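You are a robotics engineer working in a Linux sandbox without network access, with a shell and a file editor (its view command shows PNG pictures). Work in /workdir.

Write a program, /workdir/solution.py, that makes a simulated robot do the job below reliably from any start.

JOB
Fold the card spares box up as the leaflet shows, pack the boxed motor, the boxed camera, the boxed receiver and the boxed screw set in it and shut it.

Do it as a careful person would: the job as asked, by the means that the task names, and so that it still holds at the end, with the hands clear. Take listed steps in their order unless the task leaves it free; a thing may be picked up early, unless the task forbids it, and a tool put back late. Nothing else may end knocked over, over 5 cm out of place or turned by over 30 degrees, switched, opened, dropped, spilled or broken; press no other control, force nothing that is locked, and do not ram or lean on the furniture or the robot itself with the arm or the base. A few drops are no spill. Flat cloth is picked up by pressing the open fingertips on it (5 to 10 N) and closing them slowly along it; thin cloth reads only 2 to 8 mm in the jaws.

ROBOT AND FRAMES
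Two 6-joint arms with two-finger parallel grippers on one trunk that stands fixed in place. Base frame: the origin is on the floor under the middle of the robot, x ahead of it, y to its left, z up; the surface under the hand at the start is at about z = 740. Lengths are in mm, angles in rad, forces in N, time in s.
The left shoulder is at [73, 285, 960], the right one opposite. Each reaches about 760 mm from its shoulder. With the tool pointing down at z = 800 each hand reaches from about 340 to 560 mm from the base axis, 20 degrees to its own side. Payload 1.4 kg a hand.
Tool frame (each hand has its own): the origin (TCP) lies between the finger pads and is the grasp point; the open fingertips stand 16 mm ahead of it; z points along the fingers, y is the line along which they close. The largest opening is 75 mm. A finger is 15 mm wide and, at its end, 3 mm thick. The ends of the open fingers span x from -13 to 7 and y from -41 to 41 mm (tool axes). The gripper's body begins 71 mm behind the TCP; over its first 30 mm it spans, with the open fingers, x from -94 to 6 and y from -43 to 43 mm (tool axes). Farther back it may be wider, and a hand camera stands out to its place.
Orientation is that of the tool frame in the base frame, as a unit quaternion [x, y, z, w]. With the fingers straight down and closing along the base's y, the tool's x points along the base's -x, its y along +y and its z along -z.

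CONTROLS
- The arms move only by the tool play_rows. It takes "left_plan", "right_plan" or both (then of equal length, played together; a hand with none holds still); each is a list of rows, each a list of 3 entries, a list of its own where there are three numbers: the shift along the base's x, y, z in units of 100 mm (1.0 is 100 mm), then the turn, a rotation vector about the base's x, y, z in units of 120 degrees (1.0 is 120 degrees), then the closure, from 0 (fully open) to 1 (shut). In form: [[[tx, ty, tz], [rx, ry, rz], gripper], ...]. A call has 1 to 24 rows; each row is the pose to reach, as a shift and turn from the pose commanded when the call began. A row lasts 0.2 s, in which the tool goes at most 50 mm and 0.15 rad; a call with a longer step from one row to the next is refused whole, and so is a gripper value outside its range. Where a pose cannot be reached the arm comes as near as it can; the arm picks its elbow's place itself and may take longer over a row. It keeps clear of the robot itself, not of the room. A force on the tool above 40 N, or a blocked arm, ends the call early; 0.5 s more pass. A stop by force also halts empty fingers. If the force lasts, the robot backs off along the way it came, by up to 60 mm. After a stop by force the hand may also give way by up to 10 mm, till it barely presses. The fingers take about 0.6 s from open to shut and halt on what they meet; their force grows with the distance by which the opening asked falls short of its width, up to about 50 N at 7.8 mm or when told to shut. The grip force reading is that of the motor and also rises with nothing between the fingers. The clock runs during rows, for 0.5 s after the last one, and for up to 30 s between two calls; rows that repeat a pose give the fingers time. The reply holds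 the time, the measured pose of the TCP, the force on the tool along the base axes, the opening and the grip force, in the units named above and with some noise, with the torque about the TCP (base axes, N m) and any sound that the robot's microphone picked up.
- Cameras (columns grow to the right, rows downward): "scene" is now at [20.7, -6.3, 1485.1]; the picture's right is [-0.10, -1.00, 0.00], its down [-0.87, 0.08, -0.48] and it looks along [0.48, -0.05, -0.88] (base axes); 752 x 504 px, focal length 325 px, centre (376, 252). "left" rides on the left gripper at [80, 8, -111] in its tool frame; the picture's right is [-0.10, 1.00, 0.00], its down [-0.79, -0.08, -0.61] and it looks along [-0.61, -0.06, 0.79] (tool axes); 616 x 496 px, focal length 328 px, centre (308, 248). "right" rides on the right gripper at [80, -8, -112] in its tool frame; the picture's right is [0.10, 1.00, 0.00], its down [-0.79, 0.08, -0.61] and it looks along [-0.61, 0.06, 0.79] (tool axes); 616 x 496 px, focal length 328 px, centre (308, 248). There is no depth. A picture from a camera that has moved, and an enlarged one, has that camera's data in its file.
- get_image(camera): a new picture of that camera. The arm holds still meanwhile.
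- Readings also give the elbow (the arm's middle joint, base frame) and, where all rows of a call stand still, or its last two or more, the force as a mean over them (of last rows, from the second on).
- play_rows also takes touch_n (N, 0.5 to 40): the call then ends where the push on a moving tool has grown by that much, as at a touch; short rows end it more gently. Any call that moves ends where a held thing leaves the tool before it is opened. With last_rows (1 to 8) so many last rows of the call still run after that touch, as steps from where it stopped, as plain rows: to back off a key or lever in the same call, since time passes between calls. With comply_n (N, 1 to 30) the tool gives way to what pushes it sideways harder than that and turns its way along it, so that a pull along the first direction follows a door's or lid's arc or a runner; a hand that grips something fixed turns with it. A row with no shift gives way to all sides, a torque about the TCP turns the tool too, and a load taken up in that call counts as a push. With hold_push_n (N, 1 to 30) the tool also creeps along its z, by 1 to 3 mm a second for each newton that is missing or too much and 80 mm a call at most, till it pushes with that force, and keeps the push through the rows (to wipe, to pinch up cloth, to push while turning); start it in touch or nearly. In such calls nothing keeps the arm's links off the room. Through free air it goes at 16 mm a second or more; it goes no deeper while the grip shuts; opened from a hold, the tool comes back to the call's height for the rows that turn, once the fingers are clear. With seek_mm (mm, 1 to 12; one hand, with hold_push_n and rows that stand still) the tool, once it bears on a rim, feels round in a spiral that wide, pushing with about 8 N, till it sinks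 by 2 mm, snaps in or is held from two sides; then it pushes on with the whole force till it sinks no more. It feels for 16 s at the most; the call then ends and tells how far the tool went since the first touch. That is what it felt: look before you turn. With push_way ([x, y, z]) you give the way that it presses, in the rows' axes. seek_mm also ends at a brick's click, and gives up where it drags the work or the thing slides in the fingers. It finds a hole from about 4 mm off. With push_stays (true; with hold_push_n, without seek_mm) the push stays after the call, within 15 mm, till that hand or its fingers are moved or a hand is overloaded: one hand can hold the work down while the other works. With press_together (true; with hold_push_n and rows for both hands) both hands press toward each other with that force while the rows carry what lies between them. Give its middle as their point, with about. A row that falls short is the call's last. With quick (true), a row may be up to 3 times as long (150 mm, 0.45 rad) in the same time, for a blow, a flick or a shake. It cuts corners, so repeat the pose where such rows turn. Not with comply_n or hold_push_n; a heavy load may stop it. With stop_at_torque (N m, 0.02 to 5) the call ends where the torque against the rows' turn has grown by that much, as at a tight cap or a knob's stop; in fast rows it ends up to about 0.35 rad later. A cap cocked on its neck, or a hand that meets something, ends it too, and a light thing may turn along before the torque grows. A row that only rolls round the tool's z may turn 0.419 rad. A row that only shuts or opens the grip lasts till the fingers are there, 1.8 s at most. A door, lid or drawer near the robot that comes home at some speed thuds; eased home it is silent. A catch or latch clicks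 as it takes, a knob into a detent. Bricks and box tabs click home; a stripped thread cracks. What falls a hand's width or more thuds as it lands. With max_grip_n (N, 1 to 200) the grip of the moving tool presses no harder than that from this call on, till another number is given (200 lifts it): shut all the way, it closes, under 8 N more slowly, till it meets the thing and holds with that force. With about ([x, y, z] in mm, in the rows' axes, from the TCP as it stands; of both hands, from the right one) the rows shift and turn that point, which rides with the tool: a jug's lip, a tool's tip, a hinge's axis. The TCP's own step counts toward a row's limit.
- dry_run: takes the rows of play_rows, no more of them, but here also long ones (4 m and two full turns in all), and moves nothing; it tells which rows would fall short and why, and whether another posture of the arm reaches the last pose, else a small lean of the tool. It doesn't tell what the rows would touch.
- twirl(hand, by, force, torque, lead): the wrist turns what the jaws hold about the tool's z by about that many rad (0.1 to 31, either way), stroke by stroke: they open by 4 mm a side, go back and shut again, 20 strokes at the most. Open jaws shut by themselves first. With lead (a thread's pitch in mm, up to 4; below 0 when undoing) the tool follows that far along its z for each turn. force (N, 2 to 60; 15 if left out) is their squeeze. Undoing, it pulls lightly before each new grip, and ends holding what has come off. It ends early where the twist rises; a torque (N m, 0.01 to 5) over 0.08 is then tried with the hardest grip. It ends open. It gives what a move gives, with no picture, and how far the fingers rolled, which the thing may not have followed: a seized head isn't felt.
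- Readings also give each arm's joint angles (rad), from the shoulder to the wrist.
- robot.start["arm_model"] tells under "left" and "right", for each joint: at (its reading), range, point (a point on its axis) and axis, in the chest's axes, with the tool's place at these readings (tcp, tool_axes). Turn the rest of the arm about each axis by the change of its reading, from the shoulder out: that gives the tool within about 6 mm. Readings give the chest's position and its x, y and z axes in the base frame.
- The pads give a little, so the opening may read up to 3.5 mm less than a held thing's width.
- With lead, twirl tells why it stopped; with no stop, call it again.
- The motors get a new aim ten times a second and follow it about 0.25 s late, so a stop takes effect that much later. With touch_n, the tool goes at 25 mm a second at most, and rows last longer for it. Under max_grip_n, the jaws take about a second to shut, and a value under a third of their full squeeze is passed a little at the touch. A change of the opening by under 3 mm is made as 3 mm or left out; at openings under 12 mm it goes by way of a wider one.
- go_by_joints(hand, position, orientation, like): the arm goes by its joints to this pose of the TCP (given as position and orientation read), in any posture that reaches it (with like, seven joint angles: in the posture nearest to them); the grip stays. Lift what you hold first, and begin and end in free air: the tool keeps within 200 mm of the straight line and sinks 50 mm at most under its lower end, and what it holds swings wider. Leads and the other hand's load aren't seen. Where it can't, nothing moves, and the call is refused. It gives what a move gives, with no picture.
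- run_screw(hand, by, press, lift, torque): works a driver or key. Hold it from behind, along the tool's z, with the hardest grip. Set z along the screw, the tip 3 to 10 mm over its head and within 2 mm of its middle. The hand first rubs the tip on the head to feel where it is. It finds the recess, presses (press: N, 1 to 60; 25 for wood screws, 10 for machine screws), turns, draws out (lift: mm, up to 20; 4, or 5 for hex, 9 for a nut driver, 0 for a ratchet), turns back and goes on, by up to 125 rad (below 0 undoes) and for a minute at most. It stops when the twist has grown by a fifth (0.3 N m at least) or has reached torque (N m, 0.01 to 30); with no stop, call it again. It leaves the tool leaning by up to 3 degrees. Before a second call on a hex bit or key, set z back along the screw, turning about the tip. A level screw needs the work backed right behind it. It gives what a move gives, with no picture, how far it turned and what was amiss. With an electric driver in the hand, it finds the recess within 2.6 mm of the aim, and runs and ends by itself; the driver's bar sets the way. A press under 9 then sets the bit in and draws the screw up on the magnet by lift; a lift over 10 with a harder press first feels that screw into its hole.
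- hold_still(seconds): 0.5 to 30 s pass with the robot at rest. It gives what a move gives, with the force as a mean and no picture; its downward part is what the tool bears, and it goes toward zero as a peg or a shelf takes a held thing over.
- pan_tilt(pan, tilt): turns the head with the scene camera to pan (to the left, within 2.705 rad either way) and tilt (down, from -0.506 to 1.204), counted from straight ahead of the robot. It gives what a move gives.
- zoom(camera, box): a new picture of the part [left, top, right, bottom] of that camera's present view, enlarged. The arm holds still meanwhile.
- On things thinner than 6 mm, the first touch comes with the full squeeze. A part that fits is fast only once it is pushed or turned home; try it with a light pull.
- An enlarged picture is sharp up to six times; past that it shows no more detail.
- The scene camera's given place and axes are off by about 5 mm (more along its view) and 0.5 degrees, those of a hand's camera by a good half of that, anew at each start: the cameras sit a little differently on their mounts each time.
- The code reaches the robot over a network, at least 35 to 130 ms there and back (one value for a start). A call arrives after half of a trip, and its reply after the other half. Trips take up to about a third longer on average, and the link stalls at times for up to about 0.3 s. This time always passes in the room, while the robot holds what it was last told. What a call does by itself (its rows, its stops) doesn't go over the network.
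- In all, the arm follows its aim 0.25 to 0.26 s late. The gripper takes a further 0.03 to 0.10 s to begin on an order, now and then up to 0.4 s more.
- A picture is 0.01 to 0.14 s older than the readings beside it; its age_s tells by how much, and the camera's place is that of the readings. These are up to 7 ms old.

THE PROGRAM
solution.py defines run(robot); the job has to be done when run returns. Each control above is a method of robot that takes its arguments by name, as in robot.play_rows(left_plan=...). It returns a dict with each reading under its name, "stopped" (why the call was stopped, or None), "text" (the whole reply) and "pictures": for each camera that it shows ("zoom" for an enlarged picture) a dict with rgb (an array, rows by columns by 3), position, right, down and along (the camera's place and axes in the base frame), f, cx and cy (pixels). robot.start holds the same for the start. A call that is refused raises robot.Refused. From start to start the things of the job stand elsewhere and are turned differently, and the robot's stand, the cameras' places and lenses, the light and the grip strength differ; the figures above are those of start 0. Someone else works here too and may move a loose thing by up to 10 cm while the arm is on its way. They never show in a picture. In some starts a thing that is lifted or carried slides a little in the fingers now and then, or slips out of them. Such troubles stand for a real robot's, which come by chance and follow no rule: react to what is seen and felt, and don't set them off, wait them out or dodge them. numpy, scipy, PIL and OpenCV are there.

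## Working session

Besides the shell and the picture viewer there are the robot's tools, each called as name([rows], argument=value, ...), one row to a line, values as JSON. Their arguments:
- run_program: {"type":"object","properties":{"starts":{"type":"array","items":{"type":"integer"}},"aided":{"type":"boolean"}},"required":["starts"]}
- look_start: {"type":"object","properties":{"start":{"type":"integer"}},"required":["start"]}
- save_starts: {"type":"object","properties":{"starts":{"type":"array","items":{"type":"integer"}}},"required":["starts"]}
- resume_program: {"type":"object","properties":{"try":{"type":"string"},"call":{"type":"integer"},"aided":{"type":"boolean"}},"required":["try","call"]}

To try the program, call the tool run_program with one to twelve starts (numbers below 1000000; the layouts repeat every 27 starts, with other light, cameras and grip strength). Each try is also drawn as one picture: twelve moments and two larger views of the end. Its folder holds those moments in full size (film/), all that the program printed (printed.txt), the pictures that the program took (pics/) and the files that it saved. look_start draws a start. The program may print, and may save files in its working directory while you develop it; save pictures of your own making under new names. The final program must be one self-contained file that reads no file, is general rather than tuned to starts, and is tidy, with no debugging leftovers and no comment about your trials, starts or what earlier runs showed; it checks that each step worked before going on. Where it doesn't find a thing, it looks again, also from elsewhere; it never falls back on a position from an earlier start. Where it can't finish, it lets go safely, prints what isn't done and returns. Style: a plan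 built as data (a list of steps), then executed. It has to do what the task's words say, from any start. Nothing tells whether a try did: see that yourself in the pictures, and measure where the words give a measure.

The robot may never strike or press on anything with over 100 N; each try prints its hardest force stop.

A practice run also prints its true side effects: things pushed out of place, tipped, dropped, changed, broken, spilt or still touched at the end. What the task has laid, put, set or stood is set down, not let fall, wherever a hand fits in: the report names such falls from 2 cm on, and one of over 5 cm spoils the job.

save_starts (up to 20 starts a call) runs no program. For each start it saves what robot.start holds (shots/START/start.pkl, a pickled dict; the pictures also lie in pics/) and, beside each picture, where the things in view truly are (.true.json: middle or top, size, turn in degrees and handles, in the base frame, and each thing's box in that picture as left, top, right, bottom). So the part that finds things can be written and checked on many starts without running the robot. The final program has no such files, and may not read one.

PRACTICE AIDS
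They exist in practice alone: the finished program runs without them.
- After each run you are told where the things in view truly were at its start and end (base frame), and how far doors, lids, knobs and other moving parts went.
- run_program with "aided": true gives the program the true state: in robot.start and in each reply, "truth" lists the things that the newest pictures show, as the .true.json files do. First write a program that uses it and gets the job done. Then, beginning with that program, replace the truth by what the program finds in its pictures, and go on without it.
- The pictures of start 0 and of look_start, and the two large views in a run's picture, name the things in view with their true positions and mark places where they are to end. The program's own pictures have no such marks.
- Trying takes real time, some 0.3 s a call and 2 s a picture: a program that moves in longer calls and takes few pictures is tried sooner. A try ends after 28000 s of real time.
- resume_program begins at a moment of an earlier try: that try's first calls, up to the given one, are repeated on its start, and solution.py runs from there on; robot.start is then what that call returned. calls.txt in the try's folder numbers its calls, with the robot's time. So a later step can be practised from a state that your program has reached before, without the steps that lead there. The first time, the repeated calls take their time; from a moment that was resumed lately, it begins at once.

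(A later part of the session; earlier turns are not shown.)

```bash
cd /workdir; ls; wc -l src/*.py; ls keep dev; cat dev/go
```

```text
dev
keep
pics
runs
shots
solution.py
src
start0
   66 src/10_math.py
  290 src/20_arm.py
  111 src/25_box.py
  158 src/30_vision.py
  198 src/35_track.py
  112 src/37_parts.py
  115 src/40_calib.py
   60 src/45_work.py
  416 src/50_fold.py
  278 src/55_lid.py
   92 src/60_pack.py
  141 src/70_plan.py
 2037 total
dev:
a1.py
a2.py
a3.py
a4.py
a5.py
a6.py
b.sh
cal.pkl
dbg.py
ds.py
e1.py
e2.py
e3.py
e4.py
e5.py
e6.py
errors.pkl
go
kin.py
lib.py
m.py
mk.sh
o
off.py
oo
p.py
plan.py
scan.py
smoke.py
tr.py
u1.py
util.py
v.py
v1.py
v2.py
w1.py
x.py

keep:
044_start1
048_start1
054
055
056
057
058
060
062
064
065
066
067
50_fold_052.py
src_048
src_056
src_061
src_066
x059_start27
#!/bin/bash
# go EXP [RUN TAG]...: build with helpers and smoke test (LAY="0 2 10" for layouts)
cd /workdir; cat dev/x.py dev/p.py $1 > /tmp/e.py; shift; dev/b.sh /tmp/e.py "$@" && python3 dev/smoke.py $LAY
```

```bash
cd /workdir; cat src/10_math.py src/20_arm.py
```

```text
import re
from collections import namedtuple

import cv2
import numpy as np
from scipy.ndimage import map_coordinates
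from scipy.optimize import least_squares
from scipy.spatial.transform import Rotation

# ---------------------------------------------------------------- geometry

X, Y, Z = np.eye(3)
rad, deg = np.radians, np.degrees
TABLE = 740.0


class Failed(Exception):
    """A step could not be done."""


class Stopped(Failed):
    """The robot ended a move early."""


def vec(*values):
    return np.array(values, float)


def norm(v):
    return float(np.linalg.norm(v))


def unit(v):
    return np.asarray(v, float) / max(norm(v), 1e-9)


def expm(v):
    return cv2.Rodrigues(np.asarray(v, float))[0]


def logm(R):
    return Rotation.from_matrix(R).as_rotvec()


def rx(a):
    return expm(X * a)


def ry(a):
    return expm(Y * a)


def rz(a):
    return expm(Z * a)


def frame(z, x):
    """Tool orientation with the fingers along z and the camera side toward x."""
    z = unit(z)
    x = unit(np.asarray(x, float) - z * np.dot(x, z))
    return np.column_stack([x, np.cross(z, x), z])


DOWN = frame(-Z, -X)


# ---------------------------------------------------------------- arms

HANDS = ("left", "right")
SIDE = {"left": 1.0, "right": -1.0}
OTHER = {"left": "right", "right": "left"}
JOINT_LOW = vec(-2.583, -1.536, 0.42, -1.536, 0.035, -2.059)
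JOINT_HIGH = vec(3.019, 2.059, 3.054, 1.536, 3.107, 2.059)
TOOL_AT_ZERO = np.array([[0.0, 0, 1], [0, 1, 0], [-1, 0, 0]])
WRIST_TO_TCP = vec(44, 0, 166.3)
TCP_TO_TIP = vec(0, 0, 16)
FULL_OPENING = 75.0
JOINT_GIVE = 1e-3 / vec(80, 80, 80, 12, 12, 10)
MOST_GIVE = 122.0
WRIST_FLEX = vec(0, 0, 0, 0.11, 0.11, 0)
NO_PUSH = np.zeros(3)
BALL = np.array([unit(np.subtract(corner, 1)) for corner in np.ndindex(3, 3, 3)])


def chain(hand, q):
    """TCP position and orientation, and each joint's point and axis."""
    s = -SIDE[hand]
    base = vec(60, 300 * SIDE[hand], 960)
    R0 = rz(s * q[0])
    R1 = R0 @ ry(q[1])
    R2 = R1 @ ry(q[2] - np.pi / 2)
    R3 = R2 @ ry(q[3])
    R4 = R3 @ rz(-s * (q[4] - np.pi / 2))
    R = R4 @ rx(s * q[5]) @ TOOL_AT_ZERO
    shoulder = base + 20 * R0[:, 0]
    elbow = shoulder + 264 * R1[:, 2]
    forearm = elbow + R2 @ vec(245, 0, 60)
    wrist = forearm + 74 * R3[:, 0]
    points = np.array([base, shoulder, elbow, forearm, wrist, wrist])
    axes = np.array([s * Z, R0[:, 1], R0[:, 1], R0[:, 1], -s * R3[:, 2], s * R4[:, 0]])
    return wrist + R @ WRIST_TO_TCP, R, points, axes


def inverse(hand, p, R):
    """Joint angles for a TCP pose; beyond reach the elbow comes out straight."""
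    s = -SIDE[hand]
    w = p - R @ WRIST_TO_TCP - vec(60, 300 * SIDE[hand], 960)
    yaw = np.arctan2(w[1], w[0])
    M = rz(-yaw) @ R @ TOOL_AT_ZERO.T
    pitch, swing = np.arctan2(-M[2, 0], M[0, 0]), np.arcsin(np.clip(M[1, 0], -1, 1))
    M = rz(-swing) @ ry(-pitch) @ M
    out, up = np.hypot(w[0], w[1]) - 20 - 74 * np.cos(pitch), w[2] + 74 * np.sin(pitch)
    a, b, d = 264.0, np.hypot(245, 60), np.hypot(out, up)
    q1 = np.arctan2(out, up) - np.arccos(np.clip((a * a + d * d - b * b) / (2 * a * d), -1, 1))
    q2 = np.pi - np.arccos(np.clip((a * a + b * b - d * d) / (2 * a * b), -1, 1)) + np.arctan2(60, 245)
    return vec(s * yaw, q1, q2, pitch - q1 - q2 + np.pi / 2, np.pi / 2 - s * swing,
               s * np.arctan2(M[2, 1], M[1, 1]))


def slack(q):
    """How far the nearest joint is from its end, in rad."""
    return float(np.minimum(q - JOINT_LOW, JOINT_HIGH - q).min())


class Arm:
    """One arm: where its fingertips truly are, and how its joints trail their aim.

    error holds joint offsets (6), base turn (3) and shift (3), camera turn (3)
    and shift (3), and the wrist's droop under its own weight.
    """

    ERROR_MEAN = np.r_[np.zeros(18), rad(0.55)]
    ERROR_SPREAD = np.r_[rad([0.2, 0.5, 0.6, 5, 3, 3]), rad([0.7, 0.7, 1.0]), 25, 15, 6,
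                         rad([0.3] * 3), 2.5, 2.5, 3, rad(0.15)]

    def __init__(self, hand, start):
        self.hand = hand
        self.base = vec(60, 300 * SIDE[hand], 900)
        self.error = self.ERROR_MEAN.copy()
        self.read(start)
        p, R = chain(hand, self.q)[:2]
        self.aim = (p, R)
        self.goal, self.strained, self.push = self.q.copy(), self.q.copy(), NO_PUSH
        self.opening = float(start[hand + "_width"])
        self.way, self.astray = np.zeros(6), False
        self.band = rad([0.35, 1.6, 0.85, 0.9, 0.9, 0.9])
        self.bias = np.zeros(6)
        lens = Camera.of(start["pictures"][hand])
        self.mount = (R.T @ (lens.p - p), R.T @ lens.R)

    def read(self, reply):
        q = np.delete(np.array(reply[self.hand + "_joint angles"], float), 2)
        p, _, points, axes = chain(self.hand, q)
        jacobian = np.cross(axes, p - points).T
        miss = np.array(reply[self.hand + "_position"]) - p
        self.q = q + jacobian.T @ np.linalg.solve(jacobian @ jacobian.T + 1e4 * np.eye(3), miss)
        self.width, self.grip = float(reply[self.hand + "_width"]), float(reply[self.hand + "_finger_force"])
        self.force = np.array(reply[self.hand + "_force"], float)

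    def offsets(self, q, error):
        _, R, points, axes = chain(self.hand, q)
        hand_mass = points[4] + 59 * R[:, 2]
        link_mass = (points[3] + points[4]) / 2
        droop = np.zeros(6)
        droop[3] = np.cross(hand_mass - points[3] + 0.45 * (link_mass - points[3]), -Z) @ axes[3]
        droop[4] = np.cross(hand_mass - points[4], -Z) @ axes[4]
        return error[:6] + error[18] * 0.00981 * droop

    def pose(self, q=None, error=None):
        """True pose of the point midway between the fingertips."""
        q = self.q + WRIST_FLEX * (self.q - self.strained) if q is None else q
        error = self.error if error is None else error
        p, R = chain(self.hand, q + self.offsets(q, error))[:2]
        lean = expm(error[6:9])
        return self.base + lean @ (p + R @ TCP_TO_TIP - self.base) + error[9:12], lean @ R

    def joints(self, tip, R):
        """Joint readings at which the fingertips truly have this pose."""
        lean = expm(self.error[6:9]).T
        p = self.base + lean @ (tip - R @ TCP_TO_TIP - self.error[9:12] - self.base)
        q = inverse(self.hand, p, lean @ R)
        return q - self.offsets(q, self.error)

    def lens(self, q=None, error=None):
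        """True pose of the hand camera."""
        error = self.error if error is None else error
        tip, R = self.pose(q, error)
        return tip + R @ (self.mount[0] + error[15:18] - TCP_TO_TIP), R @ expm(error[12:15]) @ self.mount[1]

    def hulls(self):
        """Clouds of points whose hulls cover the hand and the links."""
        tip, R = self.pose()
        _, _, points, axes = chain(self.hand, self.q + self.offsets(self.q, self.error))
        points = self.base + (points - self.base) @ expm(self.error[6:9]).T + self.error[9:12]
        shoulder, elbow, forearm, wrist = points[1:5]
        jaws = [(x, y * min(46, self.width / 2 + 4 + 0.26 * z), -z) for z, flare in ((0, 7), (54, 58), (72, 95), (112, 95))
                for x in (-flare, 8) for y in (-1, 1)]
        bulge = 62 * unit(np.cross(forearm - elbow, axes[1]))
        rods = [(tip + R @ vec(-44, 0, -100), wrist, 42), (tip + R @ vec(0, 0, -133), tip + R @ vec(85, 0, -131), 22),
                (wrist, wrist + 64 * SIDE[self.hand] * axes[4], 44), (wrist, forearm, 48), (forearm, elbow + bulge, 46),
                (elbow, shoulder, 58)]
        return [tip + np.array(jaws) @ R.T] + [np.r_[a + radius * BALL, b + radius * BALL] for a, b, radius in rods]

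    def lead(self, q, push):
        """The aim that draws the joints to q against their friction, the fingertips pushing with that force."""
        self.goal, self.push = q, push
        p, R, points, axes = chain(self.hand, q)
        levers = np.cross(axes, p + R @ TCP_TO_TIP - points)
        give = JOINT_GIVE * (1 + WRIST_FLEX) * (levers @ push)
        q = q + give * MOST_GIVE / max(MOST_GIVE, norm(give @ levers))
        self.way = np.clip(self.way + (q - self.strained) / rad(0.12), -1, 1)
        self.strained = q
        aim = np.clip(q + self.way * self.band + self.bias, JOINT_LOW - 0.05 * np.eye(6)[2] + 0.02, JOINT_HIGH - 0.02)
        return chain(self.hand, aim)[:2]

    def row(self, p, R, opening):
        """The row that takes the aim to this pose."""
        return [((p - self.aim[0]) / 100).tolist(), (logm(R @ self.aim[1].T) / rad(120)).tolist(),
                float(np.clip(1 - opening / FULL_OPENING, 0, 1))]

    def halt(self):
        """A call was stopped, and the robot has taken the measured pose for its aim."""
        self.aim, self.way, self.push = chain(self.hand, self.q)[:2], np.zeros(6), NO_PUSH
        self.goal = self.strained = self.q.copy()
        self.astray = True

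    def learn(self):
        """After a move through free air, adapt to what each joint fell short by."""
        short = np.clip(self.goal - self.q, -rad(1), rad(1)) * (np.abs(self.way) > 0.99)
        self.band = np.clip(self.band + 0.2 * short * self.way, rad(0.1), rad(2.5))
        self.bias += 0.15 * short


class Rig:
    """Both arms and the cameras, in true coordinates."""

    def __init__(self, robot):
        self.robot = robot
        self.arm = {hand: Arm(hand, robot.start) for hand in HANDS}
        self.scene = Camera.of(robot.start["pictures"]["scene"])
        self.heard = []

    def note(self, reply):
        for arm in self.arm.values():
            arm.read(reply)
        self.heard += re.findall(r"\w+", reply.get("heard") or "")
        return reply

    def send(self, rows, **options):
        """Play rows of (joint angles, opening, push) for one or both hands."""
        aims = {hand: [(*self.arm[hand].lead(q, push), opening, push) for q, opening, push in rows[hand]]
                for hand in rows}
        last = {hand: (*self.arm[hand].aim, self.arm[hand].opening, NO_PUSH) for hand in rows}
        aims = subdivide(last, aims, 49.0, 0.148)
        played, total, misses = 0, len(next(iter(aims.values()))), 0
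        while played < total:
            count = min(24, total - played)
            plans = {hand + "_plan": [self.arm[hand].row(*aim[:3]) for aim in aims[hand][played:played + count]]
                     for hand in rows}
            reply = self.note(self.robot.play_rows(**plans, **options))
            short = re.search(r"(\w+) hand out of reach.*?row (\d+)", reply["text"])
            played += int(short.group(2)) if short else count
            for hand in rows:
                *self.arm[hand].aim, self.arm[hand].opening = aims[hand][played - 1][:3]
            if short:
                self.arm[short.group(1)].astray, misses = True, misses + 1
            if reply["stopped"] or misses > 8:
                for arm in self.arm.values():
                    arm.halt()
                raise Stopped(reply["stopped"] or "a pose was out of reach")

    def wait(self, seconds):
        self.note(self.robot.hold_still(seconds=seconds))

    def recover_aim(self, hand):
        """Rows count from the robot's aim; where that is in doubt, set it outright."""
        arm = self.arm[hand]
        try:
            self.note(self.robot.go_by_joints(hand=hand, position=arm.aim[0].tolist(), like=np.insert(arm.q, 2, 0).tolist(),
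                                              orientation=Rotation.from_matrix(arm.aim[1]).as_quat().tolist()))
            arm.astray = False
        except self.robot.Refused:
            pass

    def goal(self, hand):
        arm = self.arm[hand]
        return (*arm.pose(arm.goal), arm.opening, arm.push)

    def move(self, paths, speed=150.0, rest=0, **options):
        """Lead the fingertips through (point, orientation, opening, push); None keeps the value before."""
        dense = subdivide({hand: self.goal(hand) for hand in paths}, paths, speed * 0.2, min(0.11, speed / 500))
        rows = {hand: [(self.arm[hand].joints(p, R), *more) for p, R, *more in dense[hand]] for hand in paths}
        self.send({hand: r + r[-1:] * rest for hand, r in rows.items()}, **options)

    def travel(self, goals, speed=200.0):
        """Go straight to poses in free air, turning each wrist the way its joints allow."""
        paths = {}
        for hand, (p, R, opening, *_) in goals.items():
            arm = self.arm[hand]
            p0, q0, q1 = self.goal(hand)[0], arm.goal, arm.joints(p, R)
            paths[hand] = [(p0 + t * (p - p0), arm.pose(q0 + t * (q1 - q0))[1], opening)
                           for t in (0.2, 0.4, 0.6, 0.8, 0.94, 0.985, 1)]
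        self.move(paths, speed)
        for hand, (p, *_) in goals.items():
            if not self.arm[hand].astray:
                self.arm[hand].learn()
            elif p[2] > TABLE + 150:
                self.recover_aim(hand)

    def make_up(self, hand, most):
        """The push that should take the fingertips the rest of the way to their goal; at most so much more."""
        arm = self.arm[hand]
        p, R, points, axes = chain(hand, arm.goal)
        levers = np.cross(axes, p + R @ TCP_TO_TIP - points)
        more = 0.7 * np.linalg.solve(levers.T @ (JOINT_GIVE[:, None] * levers), self.goal(hand)[0] - arm.pose()[0])
        return arm.push + more * min(1.0, most / max(norm(more), 1e-9))

    def look(self, hand):
        """A picture of a hand camera, with that camera's true pose."""
        picture = self.robot.get_image(camera=hand)["pictures"][hand]
        return Camera.of(picture).placed(*self.arm[hand].lens())

    def turn_head(self, pan):
        self.note(self.robot.pan_tilt(pan=pan, tilt=1.08))
        self.scene = Camera.of(self.robot.get_image(camera="scene")["pictures"]["scene"])

    def overview(self, points):
        """An enlarged picture of the scene camera that holds these points."""
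        height, width = self.scene.rgb.shape[:2]
        pixels = self.scene.project(np.reshape(points, (-1, 3)))
        size = vec(width, height)
        half = size * min(0.5, max(np.max(np.ptp(pixels, axis=0) / size) / 2, 1 / 12))
        middle = np.clip((pixels.min(0) + pixels.max(0)) / 2, half, size - half)
        box = [int(round(v)) for v in np.r_[middle - half, middle + half]]
        picture = self.robot.zoom(camera="scene", box=box)["pictures"]["zoom"]
        return Camera.of(picture).placed(self.scene.p, self.scene.R)


def subdivide(start, paths, shift, turn):
    """Fill in equally long lists of poses so that no step exceeds shift and turn."""
    dense = {hand: [] for hand in paths}
    for poses in zip(*paths.values()):
        end = {hand: tuple(old if new is None else new for new, old in zip((*pose, NO_PUSH), start[hand]))
               for hand, pose in zip(paths, poses)}
        steps = {hand: (end[hand][0] - start[hand][0], logm(end[hand][1] @ start[hand][1].T),
                        end[hand][3] - start[hand][3]) for hand in paths}
        count = max(1, *(int(np.ceil(max(norm(d) / shift, norm(w) / turn, norm(f) / shift)))
                         for d, w, f in steps.values()))
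        for hand, (d, w, f) in steps.items():
            p, R, opening, push = start[hand]
            dense[hand] += [(p + t * d, expm(t * w) @ R, opening + t * (end[hand][2] - opening), push + t * f)
                            for t in np.arange(1, count + 1) / count]
        start = end
    return dense
```

```bash
cd /workdir; cat src/25_box.py src/30_vision.py
```

```text
# ---------------------------------------------------------------- the box
# Box coordinates: u from the front wall toward the lid, v to the left, w up from the table.

CARD = 3.0
HINGE_LEVEL = 1.5


def both_halves(half):
    return half + [(u, -v) for u, v in half[::-1]]


# Panel: (panel that it hangs on, middle of its crease, way out from the crease, outline when flat).
PANELS = {
    "base": (None, (0, 0), (1, 0), both_halves([(76.5, 96.5), (-76.5, 96.5)])),
    "front wall": ("base", (-76.5, 0), (-1, 0), both_halves([(-76.5, 98.3), (-121.7, 98.3)])),
    "wall top": ("front wall", (-121.7, 0), (-1, 0), both_halves([(-121.7, 94.4), (-128.6, 94.4)])),
    "inner wall": ("wall top", (-128.6, 0), (-1, 0), both_halves(
        [(-128.6, 94.1), (-172.4, 91.4), (-172.4, 71), (-175.4, 69.5), (-175.4, 37.5), (-172.4, 36)])),
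    "back wall": ("base", (76.5, 0), (1, 0), both_halves([(122.7, 97.2), (76.5, 97.2)])),
    "lid": ("back wall", (122.7, 0), (1, 0), both_halves([(265.3, 93.2), (122.7, 93.2)])),
    "tuck": ("lid", (265.3, 0), (1, 0), both_halves([(303, 76.3), (265.3, 87.6)])),
}
for _hand, _s in SIDE.items():
    for _name, _parent, (_u, _v), (_du, _dv), _outline in [
        ("side", "base", (0, 96.5), (0, 1), [(73.3, 96.5), (73.3, 142.1), (-73.3, 142.1), (-73.3, 96.5)]),
        ("front ear", _hand + " side", (-73.3, 120), (-1, 0),
         [(-73.3, 100.2), (-73.3, 140.3), (-112.5, 140.3), (-132.7, 130.3), (-132.7, 100.2)]),
        ("back ear", _hand + " side", (73.3, 120), (1, 0),
         [(126.2, 100.2), (126.2, 130.3), (106.5, 140.3), (73.3, 140.3), (73.3, 100.2)]),
        ("wing", "lid", (207, 91.5), (0, 1), [(260, 91.5), (245, 129.8), (169.3, 129.8), (152, 120.8), (139, 111),
                                             (130, 100), (127.5, 91.5)]),
    ]:
        PANELS[_hand + " " + _name] = (_parent, (_u, _s * _v), (_du, _s * _dv),
                                      [(u, _s * v) for u, v in _outline][::int(_s)])


FLAPS = [panel for panel in PANELS if panel != "base"]


class Box:
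    """Where the box lies, and by how many degrees each crease is folded."""

    def __init__(self, middle, heading, folds=None, pitch=0.0):
        self.middle, self.heading, self.pitch = np.array(middle, float), heading, pitch
        self.folds = dict(folds or dict.fromkeys(FLAPS, 0.0))
        self.R = rz(heading)
        base, foot = self.R @ ry(-rad(pitch)), vec(-78, 0, 0)
        self.placings = {"base": (base, vec(*middle, TABLE) + (self.R - base) @ foot)}

    @classmethod
    def of(cls, numbers):
        return cls(numbers[:2], rad(numbers[2]), dict(zip(FLAPS, numbers[4:])), numbers[3])

    def numbers(self):
        return vec(*self.middle, deg(self.heading), self.pitch, *(self.folds[panel] for panel in FLAPS))

    def folded(self, panel, angle):
        return Box(self.middle, self.heading, {**self.folds, panel: angle}, self.pitch)

    def moved(self, middle, heading):
        return Box(middle, heading, self.folds, self.pitch)

    def pitched(self, angle):
        """The box tipped forward over the foot of its front wall."""
        return Box(self.middle, self.heading, self.folds, angle)

    def placing(self, panel):
        """Turn and shift that take a panel's flat coordinates to where it is."""
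        if panel not in self.placings:
            parent, crease, (du, dv), _ = PANELS[panel]
            R, p = self.placing(parent)
            turned = R @ expm(vec(dv, -du, 0) * rad(self.folds[panel]))
            self.placings[panel] = turned, p + (R - turned) @ vec(*crease, HINGE_LEVEL)
        return self.placings[panel]

    def at(self, u, v, w, panel="base"):
        R, p = self.placing(panel)
        return p + R @ vec(u, v, w)

    def crease(self, panel):
        """A panel's own frame: its crease's middle, the way out, the crease's axis, and its inner face's normal."""
        R, p = self.placing(panel)
        out = vec(*PANELS[panel][2], 0)
        return p + R @ vec(*PANELS[panel][1], HINGE_LEVEL), R @ out, R @ np.cross(out, Z), R[:, 2]

    def pinch(self, panel, along, radius, skew, side):
        """Pose of fingers that hold a panel by its faces; skew leans the hand along the crease."""
        middle, out, axis, _ = self.crease(panel)
        return middle + along * axis + radius * out, frame(-np.cos(rad(skew)) * out - np.sin(rad(skew)) * axis, side * axis)



class Tray:
    """The square tray that holds the parts."""

    HALF, FLOOR, RIM = 100.0, 4.0, 10.0

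    def __init__(self, middle, heading):
        self.middle, self.heading = np.array(middle, float), heading

    def at(self, u, v, w):
        return vec(*self.middle, TABLE) + rz(self.heading) @ vec(u, v, w)

    def gap(self, point):
        """How far a point is from the tray, seen from above."""
        return norm(np.maximum(np.abs(rz(-self.heading) @ (point - self.at(0, 0, 0)))[:2] - self.HALF, 0))

    def left_rim(self):
        return max(self.at(u, v, 0)[1] for u in (-self.HALF, self.HALF) for v in (-self.HALF, self.HALF))
# ---------------------------------------------------------------- seeing the flat blank

HALF_OUTLINE = [
    (303, 76.3), (265.5, 87.6), (265.5, 93.2), (259, 93.2), (245, 129.8), (169.3, 129.8), (152, 120.8),
    (139, 111), (130, 100), (128, 93.2), (122.7, 93.2), (122.7, 97.2), (73.3, 97.2), (73.3, 100.2),
    (126.2, 100.2), (126.2, 130.3), (106.5, 140.3), (73.3, 140.3), (73.3, 142.1), (-73.3, 142.1),
    (-73.3, 140.3), (-112.5, 140.3), (-132.7, 130.3), (-132.7, 100.2), (-73.3, 100.2), (-73.3, 98.3),
    (-123, 98.3), (-123, 94.4), (-172.4, 91.4), (-172.4, 71), (-175.4, 69.5), (-175.4, 37.5), (-172.4, 36)]
OUTLINE = np.array(HALF_OUTLINE + [(u, -v) for u, v in HALF_OUTLINE[::-1]])


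class Camera:
    """A picture with the pinhole that took it; the columns of R are right, down and along."""

    def __init__(self, rgb, p, R, f, centre):
        self.rgb, self.p, self.R, self.f, self.centre = rgb, p, R, f, centre

    @classmethod
    def of(cls, picture):
        axes = np.column_stack([picture["right"], picture["down"], picture["along"]])
        return cls(np.asarray(picture["rgb"]), np.array(picture["position"], float), expm(logm(axes)),
                   float(picture["f"]), vec(picture["cx"], picture["cy"]))

    def placed(self, p, R):
        return Camera(self.rgb, p, R, self.f, self.centre)

    def nudged(self, x):
        return self.placed(self.p + x[3:], expm(x[:3]) @ self.R)

    def project(self, points):
        local = (points - self.p) @ self.R
        return self.centre + self.f * local[..., :2] / np.maximum(local[..., 2:], 1.0)

    def plan_view(self, image, corner, size, scale, z):
        """The image as seen from above on the level z; rows run along x, columns along y."""
        x, y = np.meshgrid(*(c + np.arange(0, s, scale) for c, s in zip(corner, size)), indexing="ij")
        pixels = self.project(np.stack([x, y, np.full(x.shape, z)], -1)).astype(np.float32) - 0.5
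        return cv2.remap(image, pixels[..., 0], pixels[..., 1], cv2.INTER_LINEAR, borderMode=cv2.BORDER_REPLICATE)

    def blocked(self):
        """Where the picture shows the black hands, with a margin."""
        value = cv2.blur(self.rgb.max(2), (3, 3))
        dark = (value < 0.36 * np.percentile(value, 97)).astype(np.uint8)
        return cv2.dilate(cv2.morphologyEx(dark, cv2.MORPH_OPEN, np.ones((7, 7))), np.ones((9, 9)))


def sample(image, pixels, order=1, outside=0.0):
    return map_coordinates(image, [pixels[..., 1] - 0.5, pixels[..., 0] - 0.5], order=order, cval=outside)


def outline_points(middle, angle):
    """Points along the flat blank's rim, their outward normals, and which of them face a slit."""
    points, normals = [], []
    for a, b in zip(OUTLINE, np.roll(OUTLINE, -1, 0)):
        length = norm(b - a)
        along = (b - a) / length
        for t in np.linspace(1.5, length - 1.5, int(length / 3) if length > 8 else 0):
            points.append([*(a + t * along), CARD])
            normals.append([along[1], -along[0], 0])
    points, normals = np.array(points), np.array(normals)
    slit = (np.abs(np.abs(points[:, 1]) - 99) < 2.5) & (np.abs(normals[:, 1]) > 0.99)
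    return points @ rz(angle).T + vec(*middle, TABLE), normals @ rz(angle).T, slit


def image_normals(camera, points, tangents, outward):
    pixels = camera.project(points)
    t = camera.project(points + tangents) - pixels
    n = np.stack([t[:, 1], -t[:, 0]], 1) / np.maximum(np.linalg.norm(t, axis=1), 1e-9)[:, None]
    return pixels, n * np.sign(np.sum(n * (camera.project(points + outward) - pixels), 1))[:, None]


def find_edges(image, blocked, pixels, normals, reach, least):
    """Offset along each normal to the steepest fall in brightness, and whether there is one."""
    steps = np.arange(-reach, reach + 0.1, 0.5)
    spots = pixels[:, None] + normals[:, None] * steps[None, :, None]
    fall = -np.gradient(sample(image, spots), axis=1) * (1 - sample(blocked, spots, 0, 1))
    fall[:, [0, -1]] = 0
    row, best = np.arange(len(pixels)), np.clip(fall.argmax(1), 1, len(steps) - 2)
    a, b, c = fall[row, best - 1], fall[row, best], fall[row, best + 1]
    offset = steps[best] + 0.25 * np.clip((a - c) / (a - 2 * b + c - 1e-9), -2, 2)
    return offset, (b > least) & (a > 0) & (c > 0)


def robust_step(jacobian, offsets, prior, wide, narrow):
    """Least squares that gives outliers less and less say; also the information matrix."""
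    x = np.zeros(jacobian.shape[1])
    for scale in np.geomspace(wide, narrow, 8):
        weight = (1 + ((offsets - jacobian @ x) / scale) ** 2) ** -1.5
        information = jacobian.T @ (jacobian * weight[:, None]) + prior
        x = np.linalg.solve(information, jacobian.T @ (weight * offsets))
    return x, information


def log_blue(camera, blur):
    return cv2.GaussianBlur(np.log(camera.rgb[..., 2].astype(np.float32) + 15), (0, 0), blur)


def search_blank(camera):
    """Rough middle and heading of the flat blank in a picture of the scene camera."""
    scale, corner, half = 3.0, vec(-120, -560), 112
    view = camera.plan_view(log_blue(camera, 1.0), corner, (1110, 1350), scale, TABLE + CARD)
    view = np.clip(view, np.percentile(view, 99) - 0.75, None)
    best = (-np.inf, None, None)
    for angle in rad(np.arange(-60, 61, 2.5)):
        inside = np.zeros((2 * half + 1, 2 * half + 1), np.float32)
        polygon = OUTLINE @ rz(angle)[:2, :2].T / scale + half
        cv2.fillPoly(inside, [np.round(polygon[:, ::-1]).astype(np.int32)], 1)
        template = inside - cv2.GaussianBlur(inside, (0, 0), 4)
        _, score, _, (col, row) = cv2.minMaxLoc(cv2.matchTemplate(view, template, cv2.TM_CCORR))
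        if score > best[0]:
            best = (score, corner + scale * vec(row + half, col + half), angle)
    return best[1:]


def search_camera(camera, pivot, middle, angle):
    """Rough pose of a hand camera that may be turned by some degrees about the fingertips."""
    points, normals, slit = outline_points(middle, angle)
    points, normals = points[~slit][::3], normals[~slit][::3]
    image, blocked = log_blue(camera, 1.5), camera.blocked()
    random = np.random.default_rng(0)
    mean, spread = np.zeros(6), np.diag(np.r_[rad([4.5, 4.5, 3]), 8, 8, 6] ** 2)

    def candidate(x):
        return camera.placed(pivot + expm(x[:3]) @ (camera.p - pivot) + x[3:], expm(x[:3]) @ camera.R)

    for gap in (14, 10, 7, 5, 3.5):
        pairs = np.array([points - gap * normals, points + gap * normals])
        tried = random.multivariate_normal(mean, spread, 1200)
        pixels = np.array([candidate(x).project(pairs) for x in tried])
        value, seen = sample(image, pixels, 0), sample(blocked, pixels, 0, 1).max(1) == 0
        score = np.sum(seen * (np.clip(value[:, 0] - value[:, 1], 0, 0.35) - 0.1), 1)
        elite = tried[np.argsort(-score)[:40]]
        mean, spread = elite.mean(0), 1.5 * np.cov(elite.T)
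    return candidate(mean)


def fit_camera(camera, middle, angle, reaches=(14, 9, 6, 4, 3, 3)):
    """Camera pose that lays the blank's rim on its edges, its covariance and the count of hits."""
    points, normals, slit = outline_points(middle, angle)
    tangents, blocked = np.cross(Z, normals), camera.blocked()
    coarse = log_blue(camera, 2.0)
    fine = cv2.GaussianBlur(camera.rgb[..., 2].astype(np.float32), (0, 0), 0.7)
    probes = np.diag([1e-4] * 3 + [1e-2] * 3)
    for reach in reaches:
        pixels, n = image_normals(camera, points, tangents, normals)
        if reach > 6:
            offsets, found = find_edges(coarse, blocked, pixels, n, reach, 0.015)
            found &= ~slit
        else:
            offsets, found = find_edges(fine, blocked, pixels, n, reach, 4.0)
        jacobian = np.stack([np.sum((camera.nudged(d).project(points) - pixels) * n, 1) / d.sum() for d in probes], 1)
        x, information = robust_step(jacobian[found], offsets[found], np.diag([1.0] * 3 + [1e-3] * 3),
                                     reach / 2, max(reach / 15, 0.4))
        camera = camera.nudged(x)
    hits = int(np.sum(np.abs(offsets - jacobian @ x)[found] < 0.6))
    return camera, np.linalg.inv(information), hits
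```

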